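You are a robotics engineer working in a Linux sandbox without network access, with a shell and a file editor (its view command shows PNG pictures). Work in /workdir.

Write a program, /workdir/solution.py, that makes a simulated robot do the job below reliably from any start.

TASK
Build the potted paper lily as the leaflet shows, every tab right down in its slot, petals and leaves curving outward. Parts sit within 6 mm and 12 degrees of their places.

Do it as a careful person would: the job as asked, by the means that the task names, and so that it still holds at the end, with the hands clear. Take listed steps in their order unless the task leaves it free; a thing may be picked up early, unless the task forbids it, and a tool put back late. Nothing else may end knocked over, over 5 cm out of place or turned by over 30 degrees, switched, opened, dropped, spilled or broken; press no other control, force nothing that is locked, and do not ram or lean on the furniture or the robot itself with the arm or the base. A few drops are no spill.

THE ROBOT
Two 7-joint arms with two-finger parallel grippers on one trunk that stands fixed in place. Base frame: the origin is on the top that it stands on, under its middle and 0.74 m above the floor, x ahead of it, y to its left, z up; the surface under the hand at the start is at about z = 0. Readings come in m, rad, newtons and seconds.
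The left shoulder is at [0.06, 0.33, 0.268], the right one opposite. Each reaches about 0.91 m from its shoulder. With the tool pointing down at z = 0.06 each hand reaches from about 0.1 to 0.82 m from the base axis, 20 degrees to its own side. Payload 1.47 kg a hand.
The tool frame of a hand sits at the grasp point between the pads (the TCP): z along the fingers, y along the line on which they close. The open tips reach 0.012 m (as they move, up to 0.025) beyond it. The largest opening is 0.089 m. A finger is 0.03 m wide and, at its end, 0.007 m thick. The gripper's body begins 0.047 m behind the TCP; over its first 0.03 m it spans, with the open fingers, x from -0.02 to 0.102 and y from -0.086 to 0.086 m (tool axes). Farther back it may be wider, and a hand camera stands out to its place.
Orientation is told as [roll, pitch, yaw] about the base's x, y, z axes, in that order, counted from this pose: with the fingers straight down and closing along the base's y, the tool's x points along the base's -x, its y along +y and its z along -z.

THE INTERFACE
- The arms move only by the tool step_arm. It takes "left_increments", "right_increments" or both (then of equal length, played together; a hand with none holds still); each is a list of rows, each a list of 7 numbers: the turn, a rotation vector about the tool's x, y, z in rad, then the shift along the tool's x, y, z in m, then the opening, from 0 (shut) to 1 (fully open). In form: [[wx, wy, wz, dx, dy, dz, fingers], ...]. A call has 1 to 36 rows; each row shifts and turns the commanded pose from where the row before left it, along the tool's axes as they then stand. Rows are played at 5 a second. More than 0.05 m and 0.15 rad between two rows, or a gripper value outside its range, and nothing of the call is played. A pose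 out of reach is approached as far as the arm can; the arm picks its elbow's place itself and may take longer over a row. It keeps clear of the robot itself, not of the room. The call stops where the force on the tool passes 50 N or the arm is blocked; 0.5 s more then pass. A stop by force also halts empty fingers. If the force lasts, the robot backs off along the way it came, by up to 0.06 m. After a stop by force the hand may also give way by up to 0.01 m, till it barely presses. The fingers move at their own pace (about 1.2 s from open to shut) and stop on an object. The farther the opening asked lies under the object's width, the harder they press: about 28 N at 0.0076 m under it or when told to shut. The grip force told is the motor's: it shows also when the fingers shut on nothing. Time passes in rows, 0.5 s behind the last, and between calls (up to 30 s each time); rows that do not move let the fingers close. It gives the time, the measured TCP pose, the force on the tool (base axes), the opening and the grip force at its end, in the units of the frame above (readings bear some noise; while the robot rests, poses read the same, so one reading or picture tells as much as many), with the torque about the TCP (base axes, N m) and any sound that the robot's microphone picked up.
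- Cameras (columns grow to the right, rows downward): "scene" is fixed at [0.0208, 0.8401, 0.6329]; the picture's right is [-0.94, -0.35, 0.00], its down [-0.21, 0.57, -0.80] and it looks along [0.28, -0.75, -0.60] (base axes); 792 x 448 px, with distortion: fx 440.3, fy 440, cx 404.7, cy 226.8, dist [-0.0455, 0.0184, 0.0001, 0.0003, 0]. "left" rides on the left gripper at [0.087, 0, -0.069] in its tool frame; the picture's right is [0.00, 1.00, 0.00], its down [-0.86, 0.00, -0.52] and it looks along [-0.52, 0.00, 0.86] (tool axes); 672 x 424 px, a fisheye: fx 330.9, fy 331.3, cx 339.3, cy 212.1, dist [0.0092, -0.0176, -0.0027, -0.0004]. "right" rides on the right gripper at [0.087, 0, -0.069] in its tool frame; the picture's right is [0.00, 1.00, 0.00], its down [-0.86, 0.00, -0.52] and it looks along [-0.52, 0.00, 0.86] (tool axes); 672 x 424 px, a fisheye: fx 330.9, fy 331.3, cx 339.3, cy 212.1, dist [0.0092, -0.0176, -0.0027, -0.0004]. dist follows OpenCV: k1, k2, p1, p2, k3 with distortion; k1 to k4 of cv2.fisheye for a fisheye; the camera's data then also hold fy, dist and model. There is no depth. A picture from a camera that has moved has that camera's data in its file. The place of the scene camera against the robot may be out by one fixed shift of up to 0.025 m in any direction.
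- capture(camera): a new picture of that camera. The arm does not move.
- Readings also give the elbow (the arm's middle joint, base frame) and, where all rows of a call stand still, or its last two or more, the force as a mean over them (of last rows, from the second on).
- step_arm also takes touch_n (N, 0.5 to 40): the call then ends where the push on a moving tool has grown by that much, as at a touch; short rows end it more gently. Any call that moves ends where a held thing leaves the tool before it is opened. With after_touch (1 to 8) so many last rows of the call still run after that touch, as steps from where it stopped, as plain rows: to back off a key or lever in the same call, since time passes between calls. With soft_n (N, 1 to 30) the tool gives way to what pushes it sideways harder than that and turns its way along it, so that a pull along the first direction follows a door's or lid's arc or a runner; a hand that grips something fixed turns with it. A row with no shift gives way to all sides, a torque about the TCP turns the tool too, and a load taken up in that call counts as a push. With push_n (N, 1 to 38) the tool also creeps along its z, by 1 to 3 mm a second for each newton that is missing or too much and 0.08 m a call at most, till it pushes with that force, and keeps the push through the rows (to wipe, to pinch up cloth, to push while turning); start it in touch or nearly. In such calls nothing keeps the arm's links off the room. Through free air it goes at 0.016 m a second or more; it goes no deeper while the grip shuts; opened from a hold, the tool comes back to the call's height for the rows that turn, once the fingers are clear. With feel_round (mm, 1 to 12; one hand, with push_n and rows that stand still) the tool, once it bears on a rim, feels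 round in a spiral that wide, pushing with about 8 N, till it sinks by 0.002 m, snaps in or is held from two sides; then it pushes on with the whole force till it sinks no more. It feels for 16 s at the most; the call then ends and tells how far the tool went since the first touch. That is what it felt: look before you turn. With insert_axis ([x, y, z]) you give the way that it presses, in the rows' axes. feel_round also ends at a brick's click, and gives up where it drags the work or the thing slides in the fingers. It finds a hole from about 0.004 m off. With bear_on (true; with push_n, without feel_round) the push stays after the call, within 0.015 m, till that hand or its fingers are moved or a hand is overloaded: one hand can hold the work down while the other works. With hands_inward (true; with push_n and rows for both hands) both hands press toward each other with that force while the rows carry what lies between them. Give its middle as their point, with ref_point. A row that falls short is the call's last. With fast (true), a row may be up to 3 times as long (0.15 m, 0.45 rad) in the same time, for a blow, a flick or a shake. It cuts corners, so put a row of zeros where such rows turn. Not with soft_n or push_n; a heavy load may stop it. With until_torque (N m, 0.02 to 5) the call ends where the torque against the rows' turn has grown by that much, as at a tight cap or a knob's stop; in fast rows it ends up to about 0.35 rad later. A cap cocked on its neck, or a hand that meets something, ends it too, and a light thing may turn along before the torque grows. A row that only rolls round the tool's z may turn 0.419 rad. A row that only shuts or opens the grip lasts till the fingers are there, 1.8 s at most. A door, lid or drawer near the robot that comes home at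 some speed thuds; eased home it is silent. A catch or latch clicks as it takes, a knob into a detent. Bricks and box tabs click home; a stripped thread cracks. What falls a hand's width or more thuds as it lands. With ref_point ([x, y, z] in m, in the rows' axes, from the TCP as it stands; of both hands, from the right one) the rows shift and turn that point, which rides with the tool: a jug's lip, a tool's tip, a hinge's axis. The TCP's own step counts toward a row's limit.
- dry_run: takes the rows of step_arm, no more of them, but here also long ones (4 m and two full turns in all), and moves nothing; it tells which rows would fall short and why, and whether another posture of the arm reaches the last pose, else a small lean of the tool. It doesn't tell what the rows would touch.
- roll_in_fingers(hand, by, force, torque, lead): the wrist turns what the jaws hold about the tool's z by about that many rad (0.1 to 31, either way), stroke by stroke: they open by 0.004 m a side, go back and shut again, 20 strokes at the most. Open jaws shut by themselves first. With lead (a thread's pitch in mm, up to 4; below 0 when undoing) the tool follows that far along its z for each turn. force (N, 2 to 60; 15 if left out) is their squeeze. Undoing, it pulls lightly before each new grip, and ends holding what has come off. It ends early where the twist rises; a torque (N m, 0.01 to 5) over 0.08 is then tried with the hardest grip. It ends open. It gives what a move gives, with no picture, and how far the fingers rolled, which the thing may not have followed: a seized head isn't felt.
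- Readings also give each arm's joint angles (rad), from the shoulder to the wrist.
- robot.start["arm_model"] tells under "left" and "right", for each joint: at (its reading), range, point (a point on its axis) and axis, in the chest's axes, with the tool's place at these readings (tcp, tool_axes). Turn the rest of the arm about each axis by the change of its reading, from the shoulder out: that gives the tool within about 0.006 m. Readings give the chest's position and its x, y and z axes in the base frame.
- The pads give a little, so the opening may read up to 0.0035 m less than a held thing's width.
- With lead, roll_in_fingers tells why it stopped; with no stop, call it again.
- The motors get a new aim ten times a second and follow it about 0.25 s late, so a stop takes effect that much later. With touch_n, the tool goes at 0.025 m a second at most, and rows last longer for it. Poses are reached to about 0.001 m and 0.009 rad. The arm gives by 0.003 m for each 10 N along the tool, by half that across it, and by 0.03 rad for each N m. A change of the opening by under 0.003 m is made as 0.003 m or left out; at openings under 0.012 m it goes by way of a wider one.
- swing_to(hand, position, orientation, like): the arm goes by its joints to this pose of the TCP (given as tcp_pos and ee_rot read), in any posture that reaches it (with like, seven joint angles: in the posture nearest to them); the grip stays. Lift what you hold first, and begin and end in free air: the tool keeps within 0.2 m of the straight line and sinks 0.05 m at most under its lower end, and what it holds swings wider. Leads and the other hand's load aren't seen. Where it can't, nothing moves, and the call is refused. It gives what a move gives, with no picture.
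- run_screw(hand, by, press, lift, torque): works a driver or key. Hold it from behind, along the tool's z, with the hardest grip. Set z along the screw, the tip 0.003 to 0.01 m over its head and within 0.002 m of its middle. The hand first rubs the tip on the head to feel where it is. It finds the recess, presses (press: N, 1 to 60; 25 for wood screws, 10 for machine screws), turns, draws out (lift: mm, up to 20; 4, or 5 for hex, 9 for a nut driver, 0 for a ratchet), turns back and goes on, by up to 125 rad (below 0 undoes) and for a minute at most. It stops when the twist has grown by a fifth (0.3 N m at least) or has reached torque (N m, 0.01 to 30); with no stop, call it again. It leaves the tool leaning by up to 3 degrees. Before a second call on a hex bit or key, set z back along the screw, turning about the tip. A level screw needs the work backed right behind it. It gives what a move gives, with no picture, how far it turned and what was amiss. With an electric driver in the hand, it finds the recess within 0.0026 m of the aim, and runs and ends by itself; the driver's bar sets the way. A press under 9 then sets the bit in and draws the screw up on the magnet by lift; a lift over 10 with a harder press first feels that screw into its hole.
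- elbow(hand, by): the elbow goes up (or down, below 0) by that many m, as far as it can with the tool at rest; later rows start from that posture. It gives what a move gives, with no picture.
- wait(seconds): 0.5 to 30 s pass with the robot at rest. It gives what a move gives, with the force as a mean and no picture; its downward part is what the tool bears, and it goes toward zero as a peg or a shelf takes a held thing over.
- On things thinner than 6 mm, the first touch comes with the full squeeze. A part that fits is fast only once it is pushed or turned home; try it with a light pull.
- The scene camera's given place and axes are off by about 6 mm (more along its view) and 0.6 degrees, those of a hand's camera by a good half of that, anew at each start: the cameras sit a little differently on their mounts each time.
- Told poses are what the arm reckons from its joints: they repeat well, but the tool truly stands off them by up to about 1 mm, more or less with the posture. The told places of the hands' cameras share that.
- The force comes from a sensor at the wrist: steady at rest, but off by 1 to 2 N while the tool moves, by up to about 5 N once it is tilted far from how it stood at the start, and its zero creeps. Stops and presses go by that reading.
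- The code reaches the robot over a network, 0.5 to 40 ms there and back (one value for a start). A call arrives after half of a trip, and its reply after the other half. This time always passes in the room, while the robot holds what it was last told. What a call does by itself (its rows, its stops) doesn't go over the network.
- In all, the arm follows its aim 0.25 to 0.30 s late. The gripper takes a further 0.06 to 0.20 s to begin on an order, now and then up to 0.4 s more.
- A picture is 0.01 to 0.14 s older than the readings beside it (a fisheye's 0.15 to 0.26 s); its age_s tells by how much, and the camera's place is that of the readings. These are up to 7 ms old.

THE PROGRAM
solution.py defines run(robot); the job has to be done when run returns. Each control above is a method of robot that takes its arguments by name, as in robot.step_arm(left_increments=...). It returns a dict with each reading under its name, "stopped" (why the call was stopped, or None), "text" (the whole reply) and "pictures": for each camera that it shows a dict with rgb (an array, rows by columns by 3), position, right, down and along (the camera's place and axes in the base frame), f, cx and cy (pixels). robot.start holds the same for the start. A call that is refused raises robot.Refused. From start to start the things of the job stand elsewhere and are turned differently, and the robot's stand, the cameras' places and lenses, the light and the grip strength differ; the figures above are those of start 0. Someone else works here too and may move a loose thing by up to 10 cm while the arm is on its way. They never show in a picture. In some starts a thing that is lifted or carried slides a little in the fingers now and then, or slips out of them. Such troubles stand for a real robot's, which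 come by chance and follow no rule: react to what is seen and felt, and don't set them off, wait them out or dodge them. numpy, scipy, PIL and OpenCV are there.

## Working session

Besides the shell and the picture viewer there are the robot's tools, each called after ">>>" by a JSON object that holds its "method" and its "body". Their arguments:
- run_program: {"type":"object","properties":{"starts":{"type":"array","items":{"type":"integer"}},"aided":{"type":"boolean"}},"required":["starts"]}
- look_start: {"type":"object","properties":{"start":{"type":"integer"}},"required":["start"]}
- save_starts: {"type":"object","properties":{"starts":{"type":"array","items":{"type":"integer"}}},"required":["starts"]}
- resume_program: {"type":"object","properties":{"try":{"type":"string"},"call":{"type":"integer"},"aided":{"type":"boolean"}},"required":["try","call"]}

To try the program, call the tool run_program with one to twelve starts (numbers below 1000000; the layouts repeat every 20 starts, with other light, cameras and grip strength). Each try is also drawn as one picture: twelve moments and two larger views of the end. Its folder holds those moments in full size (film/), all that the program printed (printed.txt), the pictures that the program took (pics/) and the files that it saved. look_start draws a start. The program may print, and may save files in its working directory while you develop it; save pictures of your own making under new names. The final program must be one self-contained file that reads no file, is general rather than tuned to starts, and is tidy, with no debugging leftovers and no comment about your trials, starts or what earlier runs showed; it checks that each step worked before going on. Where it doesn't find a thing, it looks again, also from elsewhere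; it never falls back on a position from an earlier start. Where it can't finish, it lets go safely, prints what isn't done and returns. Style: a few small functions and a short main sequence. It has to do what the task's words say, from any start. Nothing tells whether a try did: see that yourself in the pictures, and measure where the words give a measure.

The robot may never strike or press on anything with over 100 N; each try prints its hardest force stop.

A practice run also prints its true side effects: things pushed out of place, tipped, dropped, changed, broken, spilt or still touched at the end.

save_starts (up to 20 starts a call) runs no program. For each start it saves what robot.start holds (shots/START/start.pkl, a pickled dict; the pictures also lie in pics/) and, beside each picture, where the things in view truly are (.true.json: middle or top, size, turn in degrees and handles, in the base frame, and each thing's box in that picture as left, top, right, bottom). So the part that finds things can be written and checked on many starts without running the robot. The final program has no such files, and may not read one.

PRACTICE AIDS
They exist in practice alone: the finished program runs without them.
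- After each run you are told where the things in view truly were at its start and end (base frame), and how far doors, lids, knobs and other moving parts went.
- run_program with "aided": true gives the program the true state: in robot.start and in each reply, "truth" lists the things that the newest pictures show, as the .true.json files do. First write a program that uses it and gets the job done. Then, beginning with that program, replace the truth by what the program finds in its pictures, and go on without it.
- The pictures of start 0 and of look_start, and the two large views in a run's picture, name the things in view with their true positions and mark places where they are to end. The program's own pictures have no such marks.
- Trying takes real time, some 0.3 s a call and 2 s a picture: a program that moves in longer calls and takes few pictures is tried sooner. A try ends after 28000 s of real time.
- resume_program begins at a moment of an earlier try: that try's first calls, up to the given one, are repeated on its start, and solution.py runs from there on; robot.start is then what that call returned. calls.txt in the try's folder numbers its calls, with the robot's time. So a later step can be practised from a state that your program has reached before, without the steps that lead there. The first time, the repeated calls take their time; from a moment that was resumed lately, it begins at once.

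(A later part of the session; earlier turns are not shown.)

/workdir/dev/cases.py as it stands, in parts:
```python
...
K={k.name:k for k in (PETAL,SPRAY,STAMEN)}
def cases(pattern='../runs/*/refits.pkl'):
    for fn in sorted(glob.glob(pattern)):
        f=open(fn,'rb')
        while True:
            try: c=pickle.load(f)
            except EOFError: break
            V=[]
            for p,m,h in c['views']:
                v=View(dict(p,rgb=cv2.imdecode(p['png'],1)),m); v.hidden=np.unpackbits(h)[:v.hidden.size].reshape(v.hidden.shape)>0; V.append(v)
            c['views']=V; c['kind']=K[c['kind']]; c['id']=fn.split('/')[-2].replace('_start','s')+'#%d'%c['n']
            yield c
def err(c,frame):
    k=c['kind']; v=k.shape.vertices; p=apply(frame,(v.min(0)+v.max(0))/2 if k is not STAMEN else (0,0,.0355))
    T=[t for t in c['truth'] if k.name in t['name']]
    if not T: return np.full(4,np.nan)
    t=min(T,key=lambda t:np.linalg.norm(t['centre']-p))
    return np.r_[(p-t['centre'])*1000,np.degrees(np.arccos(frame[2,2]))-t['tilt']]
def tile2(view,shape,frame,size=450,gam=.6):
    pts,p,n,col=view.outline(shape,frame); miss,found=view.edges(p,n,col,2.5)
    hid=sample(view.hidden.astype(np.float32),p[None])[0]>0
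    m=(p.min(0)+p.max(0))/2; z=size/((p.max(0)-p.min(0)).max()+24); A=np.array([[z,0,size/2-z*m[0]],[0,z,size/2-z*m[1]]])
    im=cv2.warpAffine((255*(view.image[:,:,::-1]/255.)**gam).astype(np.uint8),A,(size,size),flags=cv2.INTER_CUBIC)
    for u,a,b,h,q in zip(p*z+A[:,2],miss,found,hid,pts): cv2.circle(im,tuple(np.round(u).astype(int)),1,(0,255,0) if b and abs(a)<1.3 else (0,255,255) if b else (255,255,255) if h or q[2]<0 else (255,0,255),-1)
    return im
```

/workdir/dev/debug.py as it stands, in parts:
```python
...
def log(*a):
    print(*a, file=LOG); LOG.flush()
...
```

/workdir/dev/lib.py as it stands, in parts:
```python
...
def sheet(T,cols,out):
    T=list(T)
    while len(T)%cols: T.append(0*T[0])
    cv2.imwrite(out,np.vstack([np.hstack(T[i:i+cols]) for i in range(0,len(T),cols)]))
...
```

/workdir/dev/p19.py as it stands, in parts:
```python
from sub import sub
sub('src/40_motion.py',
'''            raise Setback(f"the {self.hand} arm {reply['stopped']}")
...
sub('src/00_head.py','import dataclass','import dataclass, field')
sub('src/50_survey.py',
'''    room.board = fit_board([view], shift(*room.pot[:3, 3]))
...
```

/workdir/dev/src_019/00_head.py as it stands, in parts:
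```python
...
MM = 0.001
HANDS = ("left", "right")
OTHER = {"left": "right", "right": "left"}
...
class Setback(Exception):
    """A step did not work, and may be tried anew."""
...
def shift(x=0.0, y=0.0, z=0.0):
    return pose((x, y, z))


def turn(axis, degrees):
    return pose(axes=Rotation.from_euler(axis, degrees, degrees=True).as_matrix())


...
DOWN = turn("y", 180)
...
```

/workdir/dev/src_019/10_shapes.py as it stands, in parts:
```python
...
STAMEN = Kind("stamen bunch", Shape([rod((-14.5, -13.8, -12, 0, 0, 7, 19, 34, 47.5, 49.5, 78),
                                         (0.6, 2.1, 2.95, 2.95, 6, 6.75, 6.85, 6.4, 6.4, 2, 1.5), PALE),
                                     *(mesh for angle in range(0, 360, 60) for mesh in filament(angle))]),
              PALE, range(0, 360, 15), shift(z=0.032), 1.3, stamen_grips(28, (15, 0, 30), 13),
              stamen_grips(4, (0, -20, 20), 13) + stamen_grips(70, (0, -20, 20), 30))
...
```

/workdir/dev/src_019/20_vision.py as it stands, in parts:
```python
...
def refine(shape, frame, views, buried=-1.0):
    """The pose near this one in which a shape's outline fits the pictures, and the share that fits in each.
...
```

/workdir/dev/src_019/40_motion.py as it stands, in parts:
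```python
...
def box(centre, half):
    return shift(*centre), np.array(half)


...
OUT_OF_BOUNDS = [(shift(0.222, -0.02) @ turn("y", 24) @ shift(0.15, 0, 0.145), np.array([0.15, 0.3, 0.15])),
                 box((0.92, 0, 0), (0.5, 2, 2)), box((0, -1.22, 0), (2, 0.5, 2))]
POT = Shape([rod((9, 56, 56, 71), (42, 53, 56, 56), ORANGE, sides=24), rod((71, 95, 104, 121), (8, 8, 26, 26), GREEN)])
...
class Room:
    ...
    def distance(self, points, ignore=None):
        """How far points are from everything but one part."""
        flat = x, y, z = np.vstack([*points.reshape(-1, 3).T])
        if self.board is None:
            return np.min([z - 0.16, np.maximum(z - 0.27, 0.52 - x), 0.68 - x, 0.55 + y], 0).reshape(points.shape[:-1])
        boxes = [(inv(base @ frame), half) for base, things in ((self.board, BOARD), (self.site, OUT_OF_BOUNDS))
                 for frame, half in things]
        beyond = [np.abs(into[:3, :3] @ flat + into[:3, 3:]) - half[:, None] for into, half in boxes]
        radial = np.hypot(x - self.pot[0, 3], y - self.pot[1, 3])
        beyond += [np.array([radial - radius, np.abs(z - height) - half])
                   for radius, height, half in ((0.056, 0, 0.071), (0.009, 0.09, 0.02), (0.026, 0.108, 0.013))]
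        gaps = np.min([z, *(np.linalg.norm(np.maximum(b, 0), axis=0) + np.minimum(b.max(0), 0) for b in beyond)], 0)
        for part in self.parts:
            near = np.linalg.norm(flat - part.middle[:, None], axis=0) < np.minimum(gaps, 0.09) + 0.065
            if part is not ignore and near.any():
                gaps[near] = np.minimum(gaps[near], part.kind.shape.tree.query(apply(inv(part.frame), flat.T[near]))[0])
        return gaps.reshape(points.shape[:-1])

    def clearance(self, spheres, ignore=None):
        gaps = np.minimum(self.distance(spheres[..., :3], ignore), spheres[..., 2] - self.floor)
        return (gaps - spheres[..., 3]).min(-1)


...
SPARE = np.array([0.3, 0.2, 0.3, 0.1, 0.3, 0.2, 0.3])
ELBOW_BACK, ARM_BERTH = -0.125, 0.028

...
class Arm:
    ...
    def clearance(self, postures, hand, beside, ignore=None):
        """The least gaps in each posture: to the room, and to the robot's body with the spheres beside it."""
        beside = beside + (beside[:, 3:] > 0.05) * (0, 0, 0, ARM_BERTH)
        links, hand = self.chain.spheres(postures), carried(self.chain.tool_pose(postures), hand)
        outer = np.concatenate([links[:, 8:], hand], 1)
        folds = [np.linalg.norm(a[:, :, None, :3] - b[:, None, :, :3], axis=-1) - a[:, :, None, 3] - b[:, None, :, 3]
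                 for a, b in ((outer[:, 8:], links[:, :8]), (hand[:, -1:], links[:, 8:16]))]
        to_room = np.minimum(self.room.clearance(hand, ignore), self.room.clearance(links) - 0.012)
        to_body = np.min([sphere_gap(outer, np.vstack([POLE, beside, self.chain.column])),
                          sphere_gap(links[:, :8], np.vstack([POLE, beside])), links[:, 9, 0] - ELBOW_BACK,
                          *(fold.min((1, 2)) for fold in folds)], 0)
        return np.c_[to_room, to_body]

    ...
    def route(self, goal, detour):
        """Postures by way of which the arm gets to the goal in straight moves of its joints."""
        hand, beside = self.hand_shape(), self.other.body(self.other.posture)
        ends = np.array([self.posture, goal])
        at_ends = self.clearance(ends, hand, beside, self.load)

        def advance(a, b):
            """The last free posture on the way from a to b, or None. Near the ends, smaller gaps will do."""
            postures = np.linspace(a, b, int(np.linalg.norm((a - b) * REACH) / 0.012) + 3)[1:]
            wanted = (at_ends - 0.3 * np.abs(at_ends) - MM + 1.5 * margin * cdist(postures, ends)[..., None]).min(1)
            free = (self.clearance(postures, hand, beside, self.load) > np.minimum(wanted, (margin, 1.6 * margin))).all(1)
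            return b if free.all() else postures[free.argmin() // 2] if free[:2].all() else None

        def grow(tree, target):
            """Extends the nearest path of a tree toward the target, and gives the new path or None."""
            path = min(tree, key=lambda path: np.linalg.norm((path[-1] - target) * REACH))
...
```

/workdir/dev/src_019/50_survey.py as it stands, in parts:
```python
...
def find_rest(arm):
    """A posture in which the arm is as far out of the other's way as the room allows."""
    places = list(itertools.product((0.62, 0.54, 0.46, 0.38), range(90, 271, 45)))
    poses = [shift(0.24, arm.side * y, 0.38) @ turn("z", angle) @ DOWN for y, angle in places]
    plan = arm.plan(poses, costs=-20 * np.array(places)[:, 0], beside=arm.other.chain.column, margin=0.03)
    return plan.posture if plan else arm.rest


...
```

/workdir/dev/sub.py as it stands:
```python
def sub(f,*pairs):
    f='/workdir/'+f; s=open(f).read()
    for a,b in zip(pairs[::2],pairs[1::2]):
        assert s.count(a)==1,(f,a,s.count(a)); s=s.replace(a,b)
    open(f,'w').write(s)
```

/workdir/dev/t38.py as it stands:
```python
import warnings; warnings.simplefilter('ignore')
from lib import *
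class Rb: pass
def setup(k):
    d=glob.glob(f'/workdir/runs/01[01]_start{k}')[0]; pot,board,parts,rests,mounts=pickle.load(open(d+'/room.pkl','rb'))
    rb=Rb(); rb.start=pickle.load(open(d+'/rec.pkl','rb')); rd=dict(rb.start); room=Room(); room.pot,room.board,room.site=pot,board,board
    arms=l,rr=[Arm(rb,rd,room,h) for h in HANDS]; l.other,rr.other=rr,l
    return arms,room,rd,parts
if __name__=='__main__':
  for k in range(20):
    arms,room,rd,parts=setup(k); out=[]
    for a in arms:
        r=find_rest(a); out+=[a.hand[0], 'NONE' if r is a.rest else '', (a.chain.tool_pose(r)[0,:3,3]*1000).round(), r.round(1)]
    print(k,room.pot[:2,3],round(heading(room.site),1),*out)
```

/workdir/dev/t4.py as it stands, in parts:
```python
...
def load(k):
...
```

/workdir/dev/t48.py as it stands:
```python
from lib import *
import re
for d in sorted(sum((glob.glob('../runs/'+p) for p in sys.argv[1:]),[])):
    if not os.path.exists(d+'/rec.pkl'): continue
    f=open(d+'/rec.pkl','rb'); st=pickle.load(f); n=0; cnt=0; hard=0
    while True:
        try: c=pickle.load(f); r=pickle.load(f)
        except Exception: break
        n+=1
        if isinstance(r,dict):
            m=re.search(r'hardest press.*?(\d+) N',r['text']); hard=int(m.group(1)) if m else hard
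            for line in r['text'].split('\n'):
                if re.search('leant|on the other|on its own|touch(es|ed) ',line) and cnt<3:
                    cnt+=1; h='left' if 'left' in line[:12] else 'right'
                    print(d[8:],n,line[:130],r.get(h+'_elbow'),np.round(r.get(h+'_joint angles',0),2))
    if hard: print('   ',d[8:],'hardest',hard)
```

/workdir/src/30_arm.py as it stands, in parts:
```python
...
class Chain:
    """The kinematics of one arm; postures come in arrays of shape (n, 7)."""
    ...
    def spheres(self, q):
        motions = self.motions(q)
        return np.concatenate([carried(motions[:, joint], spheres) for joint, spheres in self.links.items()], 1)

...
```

```bash
cd /workdir/dev; grep "TEST" ../runs/016_start18/log.txt | head -42 | cut -c1-100 | paste - - ; cat > t50.py <<'E'
from lib import *
import re
st=pickle.load(open('../runs/014_start18/rec.pkl','rb')); ch=Chain(st,'right')
out=[]
for l in open('../runs/016_start18/log.txt'):
    if l.startswith('TEST'):
        q=np.array(l[l.index('[')+1:l.index(']')].split(),float); out.append((round(ch.spheres(q[None])[0,8:10,0].mean()*1000),l.split(']')[1].split()[0][0],round(q[5],1)))
print(sorted(set(out)))
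E
python3 t50.py; grep -n "ELBOW_BACK" t*.py | head
```

```text
TEST [ 0.08 -0.63 -0.56  2.15  1.1  -0.06  0.53] True True 0.01	TEST [ 0.22 -0.57 -0.4   2.25  1.05  0.1   0.78] True True 0.01
TEST [-0.01 -0.52 -0.47  1.88  0.88  0.41  0.68] True True 0.01	TEST [ 0.53 -0.65 -0.63  1.96  1.75 -0.37  0.84] True True 0.01
TEST [ 0.53 -0.65 -0.63  1.96  1.75 -0.07  0.84] True True 0.05	TEST [ 0.53 -0.65 -0.63  1.96  1.75  0.33  0.84] True True 0.03
TEST [ 0.53 -0.65 -0.63  1.96  1.75  0.83  0.84] True True 0.02	TEST [ 0.53 -0.65 -0.63  1.96  1.35 -0.67  0.84] True True 0.05
TEST [ 0.53 -0.65 -0.63  1.96  0.95 -0.67  0.84] True True 0.03	TEST [ 0.53 -0.65 -0.63  1.96  0.35 -0.67  0.84] True True 0.01
TEST [ 0.53 -0.65 -0.63  1.96  2.35 -0.67  0.84] True True 0.02	TEST [ 0.53 -0.65 -0.63  1.96  1.75 -0.67  1.84] True True 0.04
TEST [ 0.53 -0.65 -0.63  1.96  1.75 -0.67 -0.16] True True 0.02	TEST [ 0.03 -0.65 -0.63  1.96  1.75 -0.67  0.84] True True 0.01
TEST [ 0.53 -0.65 -0.03  1.96  1.75 -0.67  0.84] True True 0.02	TEST [ 0.94 -0.71 -0.35  1.87  0.98 -0.1  -0.37] True True 0.06
TEST [ 0.48 -0.54  0.23  1.99  1.04 -0.14  0.44] True True 0.01	TEST [ 0.32 -0.49 -0.33  1.92  1.82 -0.09  0.85] True True 0.06
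TEST [ 0.84 -0.4  -0.53  1.93  1.57  1.19  0.68] True True 0.03	TEST [ 0.48 -0.35 -0.61  1.92  1.78  0.38  0.89] True True 0.0
TEST [ 0.66 -0.73 -0.23  1.82  0.25  0.2   1.26] True True 0.04	TEST [ 0.44 -0.56 -0.42  1.95  2.09  0.48  0.96] True True 0.02
TEST [ 0.75 -0.47 -0.62  2.05  1.6  -0.1   0.37] True True 0.06	TEST [ 0.58 -0.7  -0.29  2.03  0.27  0.07  0.26] True True 0.01
TEST [ 0.68 -0.65 -0.61  2.07  1.94 -1.26  0.54] True True 0.05	TEST [ 0.6  -0.51 -0.11  1.78  1.46 -0.6   1.68] True True 0.02
TEST [ 0.53 -0.49 -0.77  2.21  1.7   0.48  1.52] True True 0.02	TEST [ 0.6  -0.51 -0.59  1.84  2.07 -0.85  0.48] True True 0.02
TEST [ 0.47 -0.43 -0.31  1.77  0.21  0.03  1.57] True True 0.07	TEST [ 0.68 -0.43 -0.49  2.    1.1   0.52  0.36] True True 0.01
TEST [ 0.56 -0.46 -0.32  1.99  2.78  0.93  1.74] True True 0.01	TEST [ 0.12 -0.48 -0.55  2.04 -0.12  0.73  1.48] True True 0.04
TEST [ 0.27 -0.55 -0.59  1.97  1.63  1.26  0.72] True True 0.0	TEST [ 0.68 -0.43 -0.08  2.07  2.07 -0.62  0.72] True True 0.01
TEST [ 0.37 -0.3  -0.3   1.91  0.98  0.32  0.42] True True 0.02	TEST [ 0.34 -0.4   0.06  1.92  0.92 -0.67  0.04] True True 0.02
TEST [ 0.63 -0.36 -0.43  2.01  1.32  0.11 -0.08] True True 0.01	TEST [ 0.44 -0.44 -0.59  1.89  0.76 -0.17  1.35] True True 0.04
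TEST [ 0.45 -0.47 -0.27  2.06  2.27 -1.22  1.35] True True 0.03	TEST [ 0.43 -0.44 -0.26  2.12  1.87  0.12  1.81] True True 0.01
TEST [ 0.08 -0.63 -0.56  2.15  1.1  -0.06  0.53] True True 0.01	TEST [ 0.22 -0.57 -0.4   2.25  1.05  0.1   0.78] True True 0.01
[(-82, 'T', np.float64(-0.7)), (-74, 'T', np.float64(-0.1)), (-57, 'T', np.float64(0.1)), (-57, 'T', np.float64(0.2)), (-56, 'T', np.float64(-0.7)), (-50, 'T', np.float64(0.1)), (-48, 'T', np.float64(-0.7)), (-48, 'T', np.float64(-0.4)), (-48, 'T', np.float64(-0.1)), (-48, 'T', np.float64(0.3)), (-48, 'T', np.float64(0.8)), (-45, 'T', np.float64(0.4)), (-44, 'T', np.float64(1.3)), (-40, 'T', np.float64(-0.1)), (-35, 'T', np.float64(0.5)), (-32, 'T', np.float64(-1.3)), (-32, 'T', np.float64(0.7)), (-24, 'T', np.float64(-0.1)), (-17, 'T', np.float64(-0.6)), (-16, 'T', np.float64(-0.1)), (-13, 'T', np.float64(-1.2)), (-12, 'T', np.float64(0.5)), (-10, 'T', np.float64(-0.8)), (-6, 'T', np.float64(0.1)), (-5, 'T', np.float64(-0.2)), (-4, 'T', np.float64(0.9)), (-3, 'T', np.float64(-0.7)), (-1, 'T', np.float64(0.0)), (5, 'T', np.float64(-0.6)), (12, 'T', np.float64(-0.1)), (13, 'T', np.float64(0.5)), (21, 'T', np.float64(0.4)), (26, 'T', np.float64(0.1)), (30, 'T', np.float64(0.3)), (32, 'T', np.float64(1.2))]
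```

```bash
cd /workdir/dev; cat > t49.py <<'E'
from lib import *
for d in sorted(sum((glob.glob('../runs/'+p) for p in sys.argv[1:]),[])):
    if not os.path.exists(d+'/rec.pkl'): continue
    f=open(d+'/rec.pkl','rb'); st=pickle.load(f); n=0; rd=dict(st); cnt=0; ch={h:Chain(st,h) for h in HANDS}; out=[]
    while True:
        try: (name,kw)=pickle.load(f); r=pickle.load(f)
        except Exception: break
        n+=1
        if name=='swing_to':
            h=kw['hand']; ex=ch[h].spheres(np.array(kw['like'])[None])[0,8:10,0].mean(); o=rd[OTHER[h]+'_elbow'][0]; me=rd[h+'_elbow'][0]
            if isinstance(r,str) or o<-.1: out.append(f"{n}{h[0]}{'R' if isinstance(r,str) else 'a'}({me*1000:.0f}>{ex*1000:.0f},{o*1000:.0f})")
        if isinstance(r,dict): rd.update(r)
    print(d[8:],*out[:16])
E
python3 t49.py '01[2-4]*'; sed -n 1,12p ../runs/014_start18/log.txt | cut -c1-160
```

```text
012_start0 5ra(136>32,-191) 6ra(33>-72,-191)
012_start11 5ra(42>-34,-175) 6ra(-34>-72,-175) 358la(-28>-55,-170) 359la(-54>-79,-171) 431rR(-7>-123,-28)
012_start18 5ra(-43>-17,-192) 131lR(80>52,-17) 392rR(35>42,-25) 394rR(8>23,-25) 396rR(-49>-73,-25) 397rR(-49>-50,-25) 398rR(-49>54,-25) 400rR(-51>53,-25) 401rR(-51>-103,-25) 403rR(-22>65,-25) 404rR(-22>-45,-25) 406rR(-4>-39,-25) 408rR(46>2,-25) 409rR(46>126,-25)
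012_start5 5ra(44>-26,-175) 6ra(-25>-72,-175)
013_start0 3la(-33>-42,-124) 4la(-41>-34,-124) 5la(-32>-17,-124) 6la(-16>-53,-124) 7la(-51>-52,-124) 8la(-54>28,-124) 9la(26>-10,-124) 10lR(-10>28,-124) 11lR(-10>28,-124) 12lR(-10>33,-124) 13la(-10>-26,-124) 14la(-25>-19,-124) 15la(-16>75,-124) 16la(77>-69,-124) 17la(-69>-61,-124) 18la(-62>-55,-124)
013_start11 4la(69>-20,-126) 5la(-23>-5,-125) 6la(-10>15,-126) 7la(14>-148,-126) 8la(-148>-187,-125) 9la(-186>-110,-126) 10la(-110>-120,-125) 11la(-122>-105,-126) 12la(-106>-126,-126) 13la(-126>-144,-126) 14la(-143>-206,-126) 15la(25>-32,-126) 16la(-36>3,-126) 17la(6>-94,-126) 18la(-97>-52,-125) 19la(-57>-39,-126)
013_start5 3la(89>64,-125) 4la(61>-29,-125) 5la(-27>6,-125) 6la(2>-126,-125) 7la(-126>-112,-125) 8la(-116>-133,-125) 9la(-135>-70,-125) 10la(-71>-60,-125) 11la(-59>-130,-125) 12la(-129>-126,-125) 13la(-126>-86,-125) 14la(-88>-105,-125) 15la(-109>-132,-125) 16la(-126>-116,-125) 17la(-107>-90,-125) 18la(-86>-140,-125)
013_start8 4la(54>-26,-125) 5la(-24>-87,-125) 6la(-87>96,-125) 7la(97>44,-125) 8la(45>-15,-125) 9la(-15>10,-125) 10la(12>11,-125) 11la(11>-10,-125) 12la(-10>-32,-125) 13la(-29>-112,-125) 14la(-104>-96,-125) 15la(-96>-74,-125) 16la(-74>-74,-125) 17la(-73>-40,-125) 18la(-41>-39,-125) 19la(-39>-0,-125)
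014_start18 2rR(-47>-74,-25) 3rR(-47>-50,-25) 4rR(-47>-45,-25) 11rR(-49>-48,-26) 28rR(-49>-16,-26) 29rR(-49>-39,-26) 32rR(-48>32,-26) 35rR(-49>-57,-26) 38rR(-48>12,-26) 39rR(-48>-58,-26) 44rR(-48>-11,-26) 47rR(-48>-1,-26) 48rR(-48>14,-26) 49rR(-48>-4,-26) 50rR(-48>-33,-26) 51rR(-48>-43,-26)
1 603.7 swing r [ 430.  -664.3  561. ] q [ 0.49 -0.63 -0.61  1.96  1.76 -0.64  0.85] F [0.7, -0.1, 2.4] w 0.0056 20.1 dq 0.040 
PHASE 0
2 swing_to REFUSED it found no way there; nothing moved
!! SETBACK swing_to was refused: it found no way there; nothing moved
TEST [ 0.08 -0.63 -0.56  2.15  1.1  -0.06  0.53] False None 
3 swing_to REFUSED it found no way there; nothing moved
!! SETBACK swing_to was refused: it found no way there; nothing moved
TEST [ 0.22 -0.57 -0.4   2.25  1.05  0.1   0.78] False None 
4 swing_to REFUSED it found no way there; nothing moved
!! SETBACK swing_to was refused: it found no way there; nothing moved
TEST [-0.01 -0.52 -0.47  1.88  0.88  0.41  0.68] False None 
5 604.8 swing r [ 483.6 -622.5  597.9] q [ 0.51 -0.64 -0.62  1.96  1.76 -0.35  0.84] F [0.7, -0.6, 2.8] w 0.0056 20.6 dq 0.019 
```

```bash
cd /workdir/dev; export OMP_NUM_THREADS=1; python3 - <<'E'
from sub import sub
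sub('src/40_motion.py','box((0, -1.22, 0), (2, 0.5, 2))','box((0, -1.205, 0), (2, 0.5, 2))',
'0.68 - x, 0.55 + y]','0.68 - x, 0.5 + y]',
'ELBOW_BACK, ARM_BERTH = -0.125, 0.028','ELBOW_BACK, ARM_BERTH = -0.125, 0.014',
'(beside[:, 3:] > 0.05)','(beside[:, 3:] > 0.04)',
'(hand[:, -1:], links[:, 8:16]))]','(hand[:, -1:], links[:, 8:19]))]',
'''        at_ends = self.clearance(ends, hand, beside, self.load)
''','''        at_ends = self.clearance(ends, hand, beside, self.load)
        if at_ends[1].min() < -2 * MM:
            raise Setback(f"something is where the {self.hand} arm wants to go")
''')
sub('src/50_survey.py','''    places = list(itertools.product((0.62, 0.54, 0.46, 0.38), range(90, 271, 45)))
    poses = [shift(0.24, arm.side * y, 0.38) @ turn("z", angle) @ DOWN for y, angle in places]
    plan = arm.plan(poses, costs=-20 * np.array(places)[:, 0], beside=arm.other.chain.column, margin=0.03)
    return plan.posture if plan else arm.rest
''','''    places = np.array(list(itertools.product((0.24, 0.33), np.arange(0.62, 0.25, -0.06), range(90, 271, 45))))
    poses = [shift(x, arm.side * y, 0.38) @ turn("z", angle) @ DOWN for x, y, angle in places]
    plan = arm.plan(poses, costs=places[:, :2] @ (5, -20), beside=arm.other.chain.column, margin=0.03)
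    if plan is None:
        raise Setback(f"the {arm.hand} arm has no room to stand aside")
    return plan.posture
''')
E
python3 t38.py | cut -c1-170
```

```text
0 [0.315 0.075] -0.2 l  [240. 620. 380.] [-0.6 -0.5 -0.3  2.  -0.2  1.6 -2.4] r  [ 330. -500.  380.] [-0.3 -0.5 -0.2  2.1 -0.1  1.6 -2. ]
1 [ 0.315 -0.125] 0.0 l  [240. 620. 380.] [-0.6 -0.5 -0.3  2.  -0.1  1.6 -2.5] r  [ 240. -620.  380.] [-0.7 -0.5 -0.2  2.  -0.1  1.6  0.7]
2 [ 0.265 -0.075] 0.2 l  [240. 620. 380.] [-0.6 -0.5 -0.3  2.  -0.1  1.6 -2.4] r  [ 240. -620.  380.] [-0.5 -0.5 -0.4  2.  -0.2  1.6 -2.4]
3 [0.314 0.175] 0.1 l  [240. 620. 380.] [-0.7 -0.5 -0.3  2.  -0.1  1.6  0.7] r  [ 330. -380.  380.] [-0.1 -0.7 -0.1  2.2 -0.   1.6 -1.7]
4 [ 0.264 -0.075] -0.1 l  [240. 620. 380.] [-0.6 -0.5 -0.3  2.  -0.1  1.6 -2.5] r  [ 240. -620.  380.] [-0.4 -0.5 -0.5  2.  -0.2  1.6 -2.3]
5 [0.315 0.025] -0.3 l  [240. 620. 380.] [-0.6 -0.5 -0.3  2.  -0.1  1.6 -2.4] r  [ 240. -560.  380.] [-0.4 -0.7 -0.3  2.1 -0.2  1.6 -2.2]
6 [0.315 0.075] -0.0 l  [240. 620. 380.] [-0.5 -0.5 -0.4  2.  -0.2  1.6 -2.4] r  [ 330. -500.  380.] [-0.3 -0.5 -0.2  2.1 -0.1  1.6 -2. ]
7 [ 0.315 -0.025] 0.1 l  [240. 620. 380.] [-0.6 -0.5 -0.3  2.  -0.1  1.6 -2.4] r  [ 240. -620.  380.] [-0.4 -0.5 -0.4  2.  -0.2  1.6 -2.4]
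8 [0.315 0.025] -0.2 l  [240. 620. 380.] [-0.6 -0.5 -0.3  2.  -0.1  1.6 -2.4] r  [ 240. -560.  380.] [-0.5 -0.6 -0.3  2.1 -0.2  1.6 -2.3]
9 [0.264 0.075] -0.1 l  [240. 620. 380.] [-0.6 -0.5 -0.3  2.  -0.1  1.6 -2.4] r  [ 240. -500.  380.] [-0.7 -0.8 -0.1  2.2 -0.   1.7 -0.7]
10 [0.315 0.025] -0.1 l  [240. 620. 380.] [-0.6 -0.5 -0.3  2.  -0.1  1.6 -2.4] r  [ 240. -560.  380.] [-0.5 -0.6 -0.3  2.1 -0.2  1.6 -2.3]
11 [0.315 0.025] 0.1 l  [240. 620. 380.] [-0.6 -0.5 -0.3  2.  -0.1  1.6 -2.4] r  [ 240. -560.  380.] [-0.4 -0.7 -0.3  2.1 -0.2  1.6 -2.2]
12 [0.315 0.175] 0.0 l  [240. 620. 380.] [-0.7 -0.5 -0.3  2.  -0.1  1.6  0.7] r  [ 330. -380.  380.] [-0.1 -0.7 -0.1  2.2 -0.   1.6 -1.7]
13 [0.314 0.075] 0.0 l  [240. 620. 380.] [-0.7 -0.5 -0.2  2.  -0.1  1.6  0.7] r  [ 330. -500.  380.] [-0.3 -0.5 -0.2  2.1 -0.1  1.6 -2. ]
14 [ 0.316 -0.025] -0.1 l  [240. 620. 380.] [-0.6 -0.5 -0.3  2.  -0.1  1.6 -2.4] r  [ 240. -620.  380.] [-0.5 -0.5 -0.4  2.  -0.2  1.6 -2.4]
15 [ 0.265 -0.075] 0.1 l  [240. 620. 380.] [-0.6 -0.5 -0.3  2.  -0.1  1.6 -2.5] r  [ 240. -620.  380.] [-0.3 -0.5 -0.5  2.  -0.2  1.6 -2.3]
16 [ 0.316 -0.025] -0.1 l  [240. 620. 380.] [-0.6 -0.5 -0.3  2.  -0.1  1.6 -2.4] r  [ 240. -620.  380.] [-0.3 -0.5 -0.5  2.  -0.2  1.6 -2.3]
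17 [ 0.265 -0.075] -0.1 l  [240. 620. 380.] [-0.6 -0.5 -0.3  2.  -0.1  1.6 -2.4] r  [ 240. -620.  380.] [-0.5 -0.5 -0.4  2.  -0.2  1.6 -2.4]
18 [ 0.315 -0.225] 0.1 l  [240. 620. 380.] [-0.5 -0.5 -0.3  2.  -0.2  1.6 -2.4] r  [ 240. -620.  380.] [-0.6 -0.5 -0.3  2.  -0.1  1.6  0.7]
19 [ 0.315 -0.125] -0.0 l  [240. 620. 380.] [-0.6 -0.5 -0.3  2.  -0.1  1.6 -2.5] r  [ 240. -620.  380.] [-0.7 -0.5 -0.2  2.  -0.1  1.6  0.7]
```

```bash
cd /workdir/dev; export OMP_NUM_THREADS=1; python3 - <<'E'
from sub import sub
sub('src/40_motion.py','''        if at_ends[1].min() < -2 * MM:
            raise Setback(f"something is where the {self.hand} arm wants to go")
''','''        if at_ends[1, 1] < 0:
            raise Setback(f"the {self.other.hand} arm is in the way")
''')
E
(for k in 3 12 2 16 18 7 10 0 1 4 5 6 8 9 11 13 14 15 17 19; do timeout 500 python3 fake.py $k 2>&1 | grep -v "is built" | cut -c1-200 | head -14 | tr '\n' '|'; echo; done > /tmp/all1.txt) &
cat t22.py; grep -h "take_aim stamen" ../runs/01[789]*/log.txt | cut -c1-200 | head -60
```

```text
from cases import *
T=[]
for c in cases():
    if c['id'] in sys.argv[1:]:
        s=c['kind'].shape; f,a=refine(s,c['prior'],c['views'])
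        for v in c['views']:
            t=tile2(v,s,f); cv2.putText(t,c['id'],(4,16),0,.5,(255,255,255),1); T.append(t)
sheet(T,4,'../view/a.png')
   refit 7 take_aim stamen bunch [0.74] [0.73] [0.73] truth [-0.5 -0.2  0.  -0.8] moved [-0.3  0.7  0.9] [-0.2  0.2 -2.3] 
   refit 7 take_aim stamen bunch [0.79] [0.8] [0.79] truth [ 0.3 -0.3 -1.1  0.8] moved [-0.1  2.4 -1.8] [-0.9  0.7 -0.8] 
   refit 13 take_aim stamen bunch [0.79] [0.48] [0.48] truth [-2.6 -2.1 -0.3  1.8] moved [ 1.4 -1.   0.3] [1.  1.3 0.3] 
   refit 7 take_aim stamen bunch [0.77] [0.48] [0.79] truth [-2.4 -1.8 -0.2 -0.2] moved [-2.6  1.8 -0.7] [0.5 0.8 0.7] 
   refit 8 take_aim stamen bunch [0.77] [0.52] [0.5] truth [-1.1 -1.   0.3  0.4] moved [ 2.3 -1.7  0.1] [-1.7 -1.7  0.6] 
   refit 7 take_aim stamen bunch [0.79] [0.51] [0.5] truth [-4.2  2.5 -1.4 -0.3] moved [-4.6 -3.5 -1.5] [0.1 0.5 0.7] 
   refit 8 take_aim stamen bunch [0.78] [0.44] [0.76] truth [-3.3  1.2 -1.3  0.9] moved [2.3 1.3 0.4] [ 0.6 -2.  -0.3] 
   refit 7 take_aim stamen bunch [0.72] [0.63] [0.67] truth [-4.1  1.9  1.1  2.7] moved [-5.3  1.7  0.9] [1.9 2.9 1.6] 
   refit 12 take_aim stamen bunch [0.65] [0.4] [0.4] truth [-3.   0.8 -1.9  2. ] moved [-1.1  1.7 -0.3] [-2.  -0.2  2.7] 
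   refit 8 take_aim stamen bunch [0.76] [0.46] [0.47] truth [-0.7 -1.4 -0.3  0.3] moved [ 0.8 -3.4 -0.6] [ 0.1 -0.2 -1.5] 
   refit 13 take_aim stamen bunch [0.78] [0.78] [0.78] truth [-0.6  1.9 -0.8 -0.1] moved [ 1.6  0.3 -2.2] [-0.2  0.9 -0.5] 
   refit 7 take_aim stamen bunch [0.78] [0.46] [0.49] truth [-1.4 -0.4  0.2  0.5] moved [ 0.1 -1.  -0.3] [ 0.4  0.4 -1.4] 
   refit 7 take_aim stamen bunch [0.8] [0.8] [0.44] truth [-2.4  4.2 -1.1  0.8] moved [-3.7  4.1 -2.9] [0.6 0.5 0.5] 
   refit 8 take_aim stamen bunch [0.77] [0.48] [0.47] truth [-1.7  2.7 -1.5  0.7] moved [ 2.2 -1.8  0.7] [-1.1 -1.4 -0.1] 
   refit 7 take_aim stamen bunch [0.29] [0.7] [0.31] truth [-3.  -1.7 -2.2  1.3] moved [ 1.6  5.1 -2.6] [ 1.4 -1.8 10.5] 
   refit 8 take_aim stamen bunch [0.67] [0.67] [0.31] truth [-1.9 -2.4 -2.2  1. ] moved [-2.8 -0.8  0.4] [-0.6  1.9 -0.3] 
   refit 7 take_aim stamen bunch [0.83] [0.48] [0.83] truth [-1.2 -0.5 -0.2  0.4] moved [-1.8  0.6  0.1] [-0.5  1.2  3.8] 
   refit 7 take_aim stamen bunch [0.69] [0.7] [0.72] truth [-2.4 -2.1 -1.   1.2] moved [ 2.1  0.9 -1.7] [-0.8  0.8  0.8] 
   refit 9 take_aim stamen bunch [0.64] [0.64] [0.64] truth [-1.4 -2.5 -2.4  0.4] moved [-3.1  1.4 -2.5] [-0.5  0.2  0.2] 
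   refit 10 take_aim stamen bunch [0.63] [0.57] [0.65] truth [-1.7 -2.1 -2.1 -0.1] moved [ 0.5  0.2 -0.4] [ 0.3 -0.6  0.1] 
   refit 11 take_aim stamen bunch [0.64] [0.64] [0.63] truth [-1.5 -2.8 -2.8  0.4] moved [-0.3 -1.   0.2] [-0.5  0.1  0.1] 
   refit 12 take_aim stamen bunch [0.62] [0.59] [0.62] truth [-1.6 -2.7 -2.3  0.4] moved [-0.2  0.2  0.3] [-0.2  0.3  0.4] 
   refit 13 take_aim stamen bunch [0.6] [0.32] [0.59] truth [-1.4 -2.7 -2.  -0.6] moved [-0.3  0.  -0.7] [-0.2 -0.3  0.3] 
   refit 14 take_aim stamen bunch [0.58] [0.59] [0.58] truth [-1.2 -2.6 -2.5 -0.8] moved [ 0.6 -0.3  0.1] [-0.1  0.   0.2] 
   refit 15 take_aim stamen bunch [0.6] [0.2] [0.59] truth [-1.5 -2.8 -2.8 -0.4] moved [-0.3  0.3  0.1] [ 0.4 -0.2  0.4] 
   refit 16 take_aim stamen bunch [0.63] [0.62] [0.61] truth [-2.1 -1.8 -2.8  0.1] moved [ 0.3 -0.  -0.1] [-0.1 -0.2  0. ] 
   refit 17 take_aim stamen bunch [0.61] [0.59] [0.61] truth [-1.1 -2.6 -2.6  0.4] moved [ 0.4 -0.7  0.1] [-0.3 -0.4  0.3] 
   refit 18 take_aim stamen bunch [0.62] [0.6] [0.64] truth [-2.3 -2.9 -2.2 -0.1] moved [-0.4  1.3 -0. ] [0.6 0.4 0.4] 
   refit 19 take_aim stamen bunch [0.63] [0.64] [0.64] truth [-2.2 -3.1 -2.   0.3] moved [-0.5 -0.1  0. ] [-0.1 -0.   0.1] 
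   refit 20 take_aim stamen bunch [0.62] [0.64] [0.63] truth [-2.7 -2.5 -2.4 -0.5] moved [-0.3  0.3 -0.2] [0.4 0.3 0. ] 
   refit 23 take_aim stamen bunch [0.72] [0.35] [0.35] truth [-4.7 -5.8 -2.7  2.9] moved [ 0.7 -8.1 -2.6] [-2.9 -0.7  4.4] 
   refit 24 take_aim stamen bunch [0.76] [0.33] [0.28] truth [-3.1 -5.4 -2.7 -2. ] moved [-0.1  1.3  0.4] [ 0.8  0.1 -0.2] 
   refit 25 take_aim stamen bunch [0.79] [0.44] [0.38] truth [-3.1 -5.7 -2.7 -1.2] moved [0.1 1.3 0.8] [ 0.7 -0.3  0.1] 
   refit 26 take_aim stamen bunch [0.8] [0.36] [0.43] truth [-3.8 -7.3 -3.9  0.8] moved [ 0.4 -3.  -1.4] [-1.8 -0.1  0.3] 
   refit 27 take_aim stamen bunch [0.73] [0.38] [0.35] truth [-4.1 -7.2 -3.7 -2.5] moved [-0.9 -1.  -0.1] [-0.4  0.4 -0.1] 
   refit 28 take_aim stamen bunch [0.74] [0.28] [0.33] truth [-3.8 -6.8 -3.7 -2.3] moved [0.5 1.4 0.4] [ 0.6 -0.2  0.1] 
   refit 29 take_aim stamen bunch [0.78] [0.34] [0.44] truth [-4.1 -6.3 -3.7 -2.7] moved [-0.1 -0.5 -0.3] [-0.4  0.1  0.1] 
   refit 30 take_aim stamen bunch [0.71] [0.32] [0.36] truth [-4.6 -7.6 -4.7 -4.2] moved [-0.2  1.4 -1.5] [0.7 0.  3. ] 
   refit 31 take_aim stamen bunch [0.73] [0.36] [0.36] truth [-4.4 -7.2 -4.3 -3.7] moved [ 0.5  0.1 -0.1] [ 0.2 -0.2 -0.1] 
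   refit 32 take_aim stamen bunch [0.74] [0.3] [0.72] truth [-4.9 -7.2 -4.5 -2.8] moved [ 0.3  0.  -0.2] [ 0.3 -0.2  0. ] 
   refit 33 take_aim stamen bunch [0.72] [0.37] [0.31] truth [-5.1 -7.4 -3.9 -2.8] moved [-0.5  0.1  0.2] [0.1 0.1 0. ] 
   refit 34 take_aim stamen bunch [0.74] [0.37] [0.35] truth [-4.6 -6.9 -3.9 -2.9] moved [0.  0.3 0.5] [-0.1 -0.   0.1] 
   refit 35 take_aim stamen bunch [0.73] [0.37] [0.38] truth [-4.5 -6.8 -3.5 -3. ] moved [ 0.1 -0.1 -0.2] [-0.   0.1 -0.1] 
   refit 38 take_aim stamen bunch [0.64] [0.64] [0.65] truth [-1.1 -0.9 -1.4 -0.5] moved [ 1.6 -0.8 -0.7] [ 0.2 -0.5 -0.1] 
   refit 39 take_aim stamen bunch [0.61] [0.61] [0.64] truth [-0.4 -1.  -0.8  0.5] moved [-0.9  0.3  0.4] [0.2 0.5 0.5] 
   refit 7 take_aim stamen bunch [0.76] [0.76] [0.76] truth [ 1.5 -0.2 -1.2  1. ] moved [-1.2 -0.5 -1.5] [ 0.9 -0.1  0.2] 
   refit 7 take_aim stamen bunch [0.88] [0.51] [0.48] truth [-1.2 -1.3 -0.7  1.2] moved [-0.2  1.9 -1.2] [-1.   0.3  2.3] 
   refit 11 take_aim stamen bunch [0.71] [0.31] [0.74] truth [0.1 0.5 0.5 0.6] moved [ 1.   0.1 -1.2] [ -0.3   0.5 -60. ] 
   refit 12 take_aim stamen bunch [0.78] [0.33] [0.33] truth [0.1 0.5 0.6 0.1] moved [0.1 0.2 0.2] [0.1 0.  0. ] 
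   refit 7 take_aim stamen bunch [0.69] [0.68] [0.67] truth [-2.2  2.2  1.9  2. ] moved [ 0.  -4.7  2. ] [-1.9 -0.2  1.9] 
   refit 8 take_aim stamen bunch [0.67] [0.62] [0.66] truth [-2.3  2.8  2.6 -1.4] moved [-0.2 -0.8  0.7] [-0.3  0.3  1.5] 
   refit 9 take_aim stamen bunch [0.68] [0.7] [0.49] truth [-2.7  3.5  3.9 -2.2] moved [0.1 0.4 1.6] [ 0.7 -0.  -0.5] 
   refit 10 take_aim stamen bunch [0.67] [0.7] [0.71] truth [-2.2  1.9  5.2  1. ] moved [0.4 2.7 1.1] [ 2.9 -0.2  1.1] 
   refit 11 take_aim stamen bunch [0.7] [0.69] [0.41] truth [-2.3  2.5  3.3  2.6] moved [-0.2 -3.4 -2.4] [-3.5  0.3 -0.6] 
   refit 12 take_aim stamen bunch [0.7] [0.66] [0.69] truth [-2.8  2.3  2.6 -1.9] moved [ 0.1  0.8 -0.5] [0.3 0.  0.1] 
   refit 13 take_aim stamen bunch [0.72] [0.39] [0.71] truth [-2.4  2.7  2.2 -1.9] moved [-0.1  0.   0.2] [ 0.  -0.   0.1] 
   refit 14 take_aim stamen bunch [0.72] [0.68] [0.69] truth [-2.5  2.2  2.4 -1.9] moved [ 0.  -0.1  0.1] [-0.   0.1 -0. ] 
   refit 15 take_aim stamen bunch [0.7] [0.69] [0.69] truth [-2.7  3.   2.9 -1.9] moved [ 0.1 -0.2  0.2] [-0.  -0.  -0.2] 
   refit 16 take_aim stamen bunch [0.7] [0.54] [0.71] truth [-2.6  3.4  2.7 -1.7] moved [-0.2 -0.4  0.2] [-0.3  0.   0.2] 
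   refit 17 take_aim stamen bunch [0.72] [0.73] [0.71] truth [-2.7  3.6  3.4 -2.9] moved [-0.2 -0.   0.5] [0.3 0.  0.6] 
```

```bash
cd /workdir/dev; export OMP_NUM_THREADS=1; cat > t51.py <<'E'
from cases import *
T=[]
for pat in sys.argv[1:]:
  for fn in sorted(glob.glob('../runs/'+pat+'/refits.pkl')):
    last=None
    for c in cases(fn):
        if c['kind'] is STAMEN and c['who']=='take_aim' and last!='take_aim':
            s=STAMEN.shape; f,a=refine(s,c['prior'],c['views']); print(c['id'],'prior',err(c,c['prior']).round(1),'fit',err(c,f).round(1),a)
            t=tile2(c['views'][0],s,f,380); cv2.putText(t,c['id'],(4,16),0,.5,(255,255,255),1); T.append(t)
        last=c['who']
sheet(T,4,'../view/a.png')
E
python3 t51.py '019_*'
```

```text
019s203#119 prior [ 0.2 -0.4 -0.2 -0.9] fit [-1.2 -0.5 -0.2  0.4] [0.829]
019s226#122 prior [-0.2 -0.1  0.6  0.1] fit [-2.4 -2.1 -0.9  1. ] [0.694]
019s250#143 prior [ 1.  -0.   0.   0.2] fit [-1.4 -2.5 -2.4  0.4] [0.643]
019s250#449 prior [-0.5 -1.1 -0.1  0.1] fit [-4.7 -5.8 -2.7  2.9] [0.718]
019s250#742 prior [ 0.2  0.  -0.6 -1. ] fit [-1.1 -0.9 -1.4 -0.4] [0.642]
019s272#124 prior [0.1 0.8 0.3 0.1] fit [ 1.4 -0.2 -1.2  1. ] [0.76]
019s297#127 prior [0.6 0.4 0.4 0.1] fit [-1.2 -1.3 -0.7  1.2] [0.878]
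019s319#242 prior [1.4 1.  1.7 0. ] fit [0.2 0.5 0.6 0.6] [0.71]
019s47#122 prior [ 0.2 -0.3 -0.1  0.1] fit [-2.2  2.2  1.9  2. ] [0.685]
019s47#359 prior [ 0.2 -0.   0.4  0.2] fit [-0.5 -1.1 -0.7  1.2] [0.667]
019s89#123 prior [-0.2 -2.1  0.4 -0.9] fit [-1.1 -0.5 -1.2 -0.2] [0.753]
```

View /workdir/view/a.png

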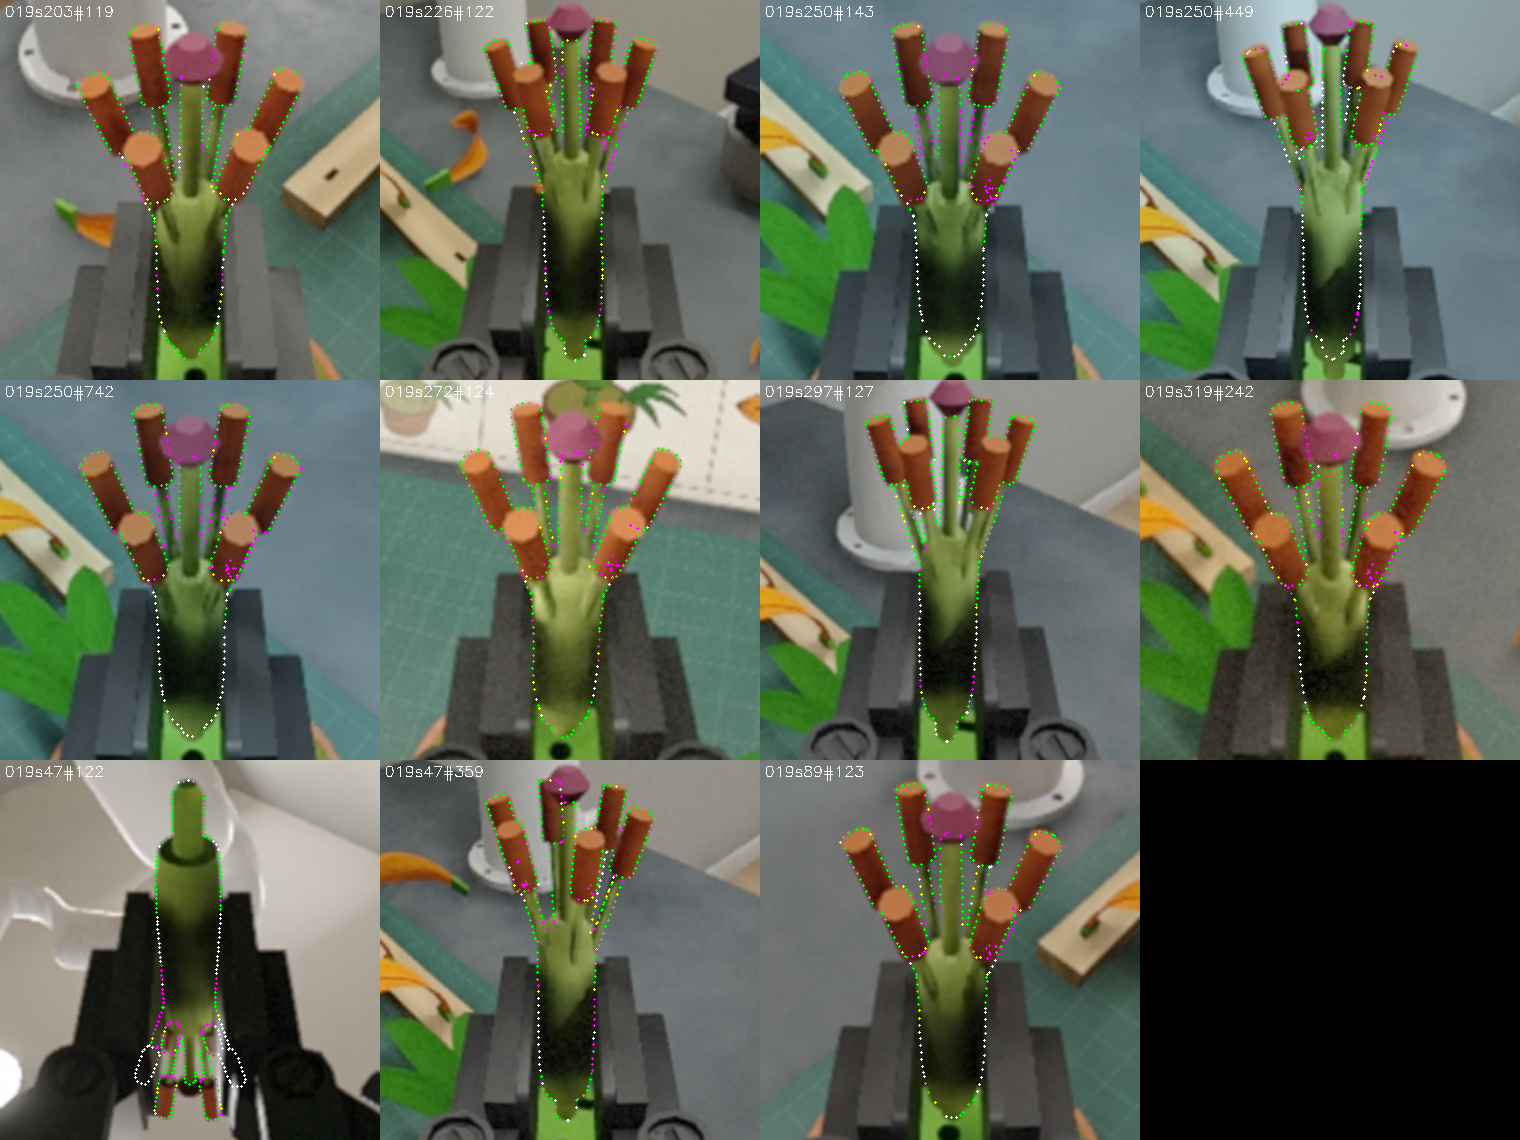

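```bash
cd /workdir; grep -B7 "cannot set" runs/019_start272/log.txt runs/019_start203/log.txt -h | cut -c1-175 | head -40; cat /tmp/all1.txt
```

```text
237 386.9 step_ r [ 267.9 -202.5  266. ] q [-0.75 -0.87  0.39  2.69  0.9   1.87  2.77] F [0.4, -0.4, 0.8] w 0.0473 0.1   
238 388.9 step_ r [ 267.9 -202.5  266. ] q [-0.75 -0.87  0.39  2.69  0.9   1.87  2.77] F [0.36, -0.39, 0.75] w 0.0348 13.0   
   grasped right petal at [36.  0. 51.] w 0.0348
239 390.0 step_ l [ 238.2 -146.   251.2] q [ 0.84 -0.21  0.25  2.46  1.68  0.55  1.64] F [0.13, -0.48, -0.36] w 0.026 0.1   
240 391.8 step_ l [ 241.7 -116.3  269.5] q [ 0.82 -0.33  0.21  2.53  1.57  0.62  1.73] F [0.0, -0.5, -0.5] w 0.026 0.1   
241 394.4 swing l [462.9 179.6 345.2] q [ 0.14 -0.41 -0.07  2.28  0.71  1.09  1.23] F [0.4, -0.3, -0.7] w 0.026 0.1 dq 0.006  
242 396.9 swing l [240.4 620.1 380.1] q [-0.52 -0.48 -0.36  2.03 -0.16  1.57  0.73] F [0.3, -0.5, -0.5] w 0.026 0.0 dq 0.010  
!! SETBACK the right hand cannot set the petal at 120 degrees as it holds it
--
339 592.3 step_ r [ 221.2 -217.4  291.4] q [-0.19 -0.77  0.    2.6  -2.57 -1.24 -0.01] F [0.1, -0.2, 0.1] w 0.0464 0.1   
340 593.5 step_ r [ 221.2 -217.4  291.5] q [-0.19 -0.77  0.    2.6  -2.57 -1.24 -0.01] F [0.15, -0.31, 0.3] w 0.0348 12.0   
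   grasped right petal at [36.  0. 51.] w 0.0348
341 594.6 step_ l [ 216.4 -152.5  238.7] q [ 0.92 -0.16  0.21  2.39  1.16  0.57  1.29] F [0.2, -0.78, -0.42] w 0.018 0.1   
342 596.4 step_ l [ 223.6 -129.1  263.2] q [ 0.83 -0.26  0.23  2.42  1.1   0.67  1.34] F [0.2, -0.6, -0.2] w 0.018 0.1   
343 598.8 swing l [465.9 205.7 330.5] q [ 0.14 -0.37 -0.05  2.22  0.48  1.12  1.03] F [0.0, -0.2, -0.6] w 0.018 0.1 dq 0.009  
344 601.1 swing l [240.3 619.8 380.2] q [-0.52 -0.48 -0.36  2.03 -0.16  1.57  0.73] F [0.1, -0.7, -0.2] w 0.018 0.0 dq 0.006  
!! SETBACK the right hand cannot set the petal at 120 degrees as it holds it
--
   grasped right petal at [36.  0. 51.] w 0.0347
318 617.6 step_ l [267.8  52.9 166. ] q [ 1.03 -0.54  0.24  2.92 -1.26  0.68 -2.32] F [0.04, -0.57, -0.36] w 0.0178 0.1   
319 619.3 step_ l [240.5  57.9 187.2] q [ 1.15 -0.67  0.27  2.94 -1.05  0.78 -2.44] F [0.1, -0.8, -0.4] w 0.0178 0.1   
320 621.0 swing l [206.3  46.8 233.7] q [ 1.28 -0.75  0.31  2.86 -0.84  0.96 -2.57] F [-0.1, -1.0, -0.9] w 0.0178 0.1 dq 0.014  
321 623.0 swing l [365.3 204.1 282.7] q [ 0.63 -0.66  0.12  2.58 -0.59  1.16 -1.5 ] F [-0.5, -0.6, -0.8] w 0.0178 0.0 dq 0.010  
322 625.0 swing l [379.3 434.5 328.1] q [ 0.02 -0.56 -0.09  2.3  -0.37  1.37 -0.39] F [-0.2, -0.6, -0.5] w 0.0178 0.1 dq 0.021  
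323 627.0 swing l [239.4 620.9 380.3] q [-0.64 -0.47 -0.28  2.03 -0.13  1.56  0.69] F [-0.4, -0.8, -0.5] w 0.0178 0.0 dq 0.007  
!! SETBACK the right hand cannot set the petal at 120 degrees as it holds it
```

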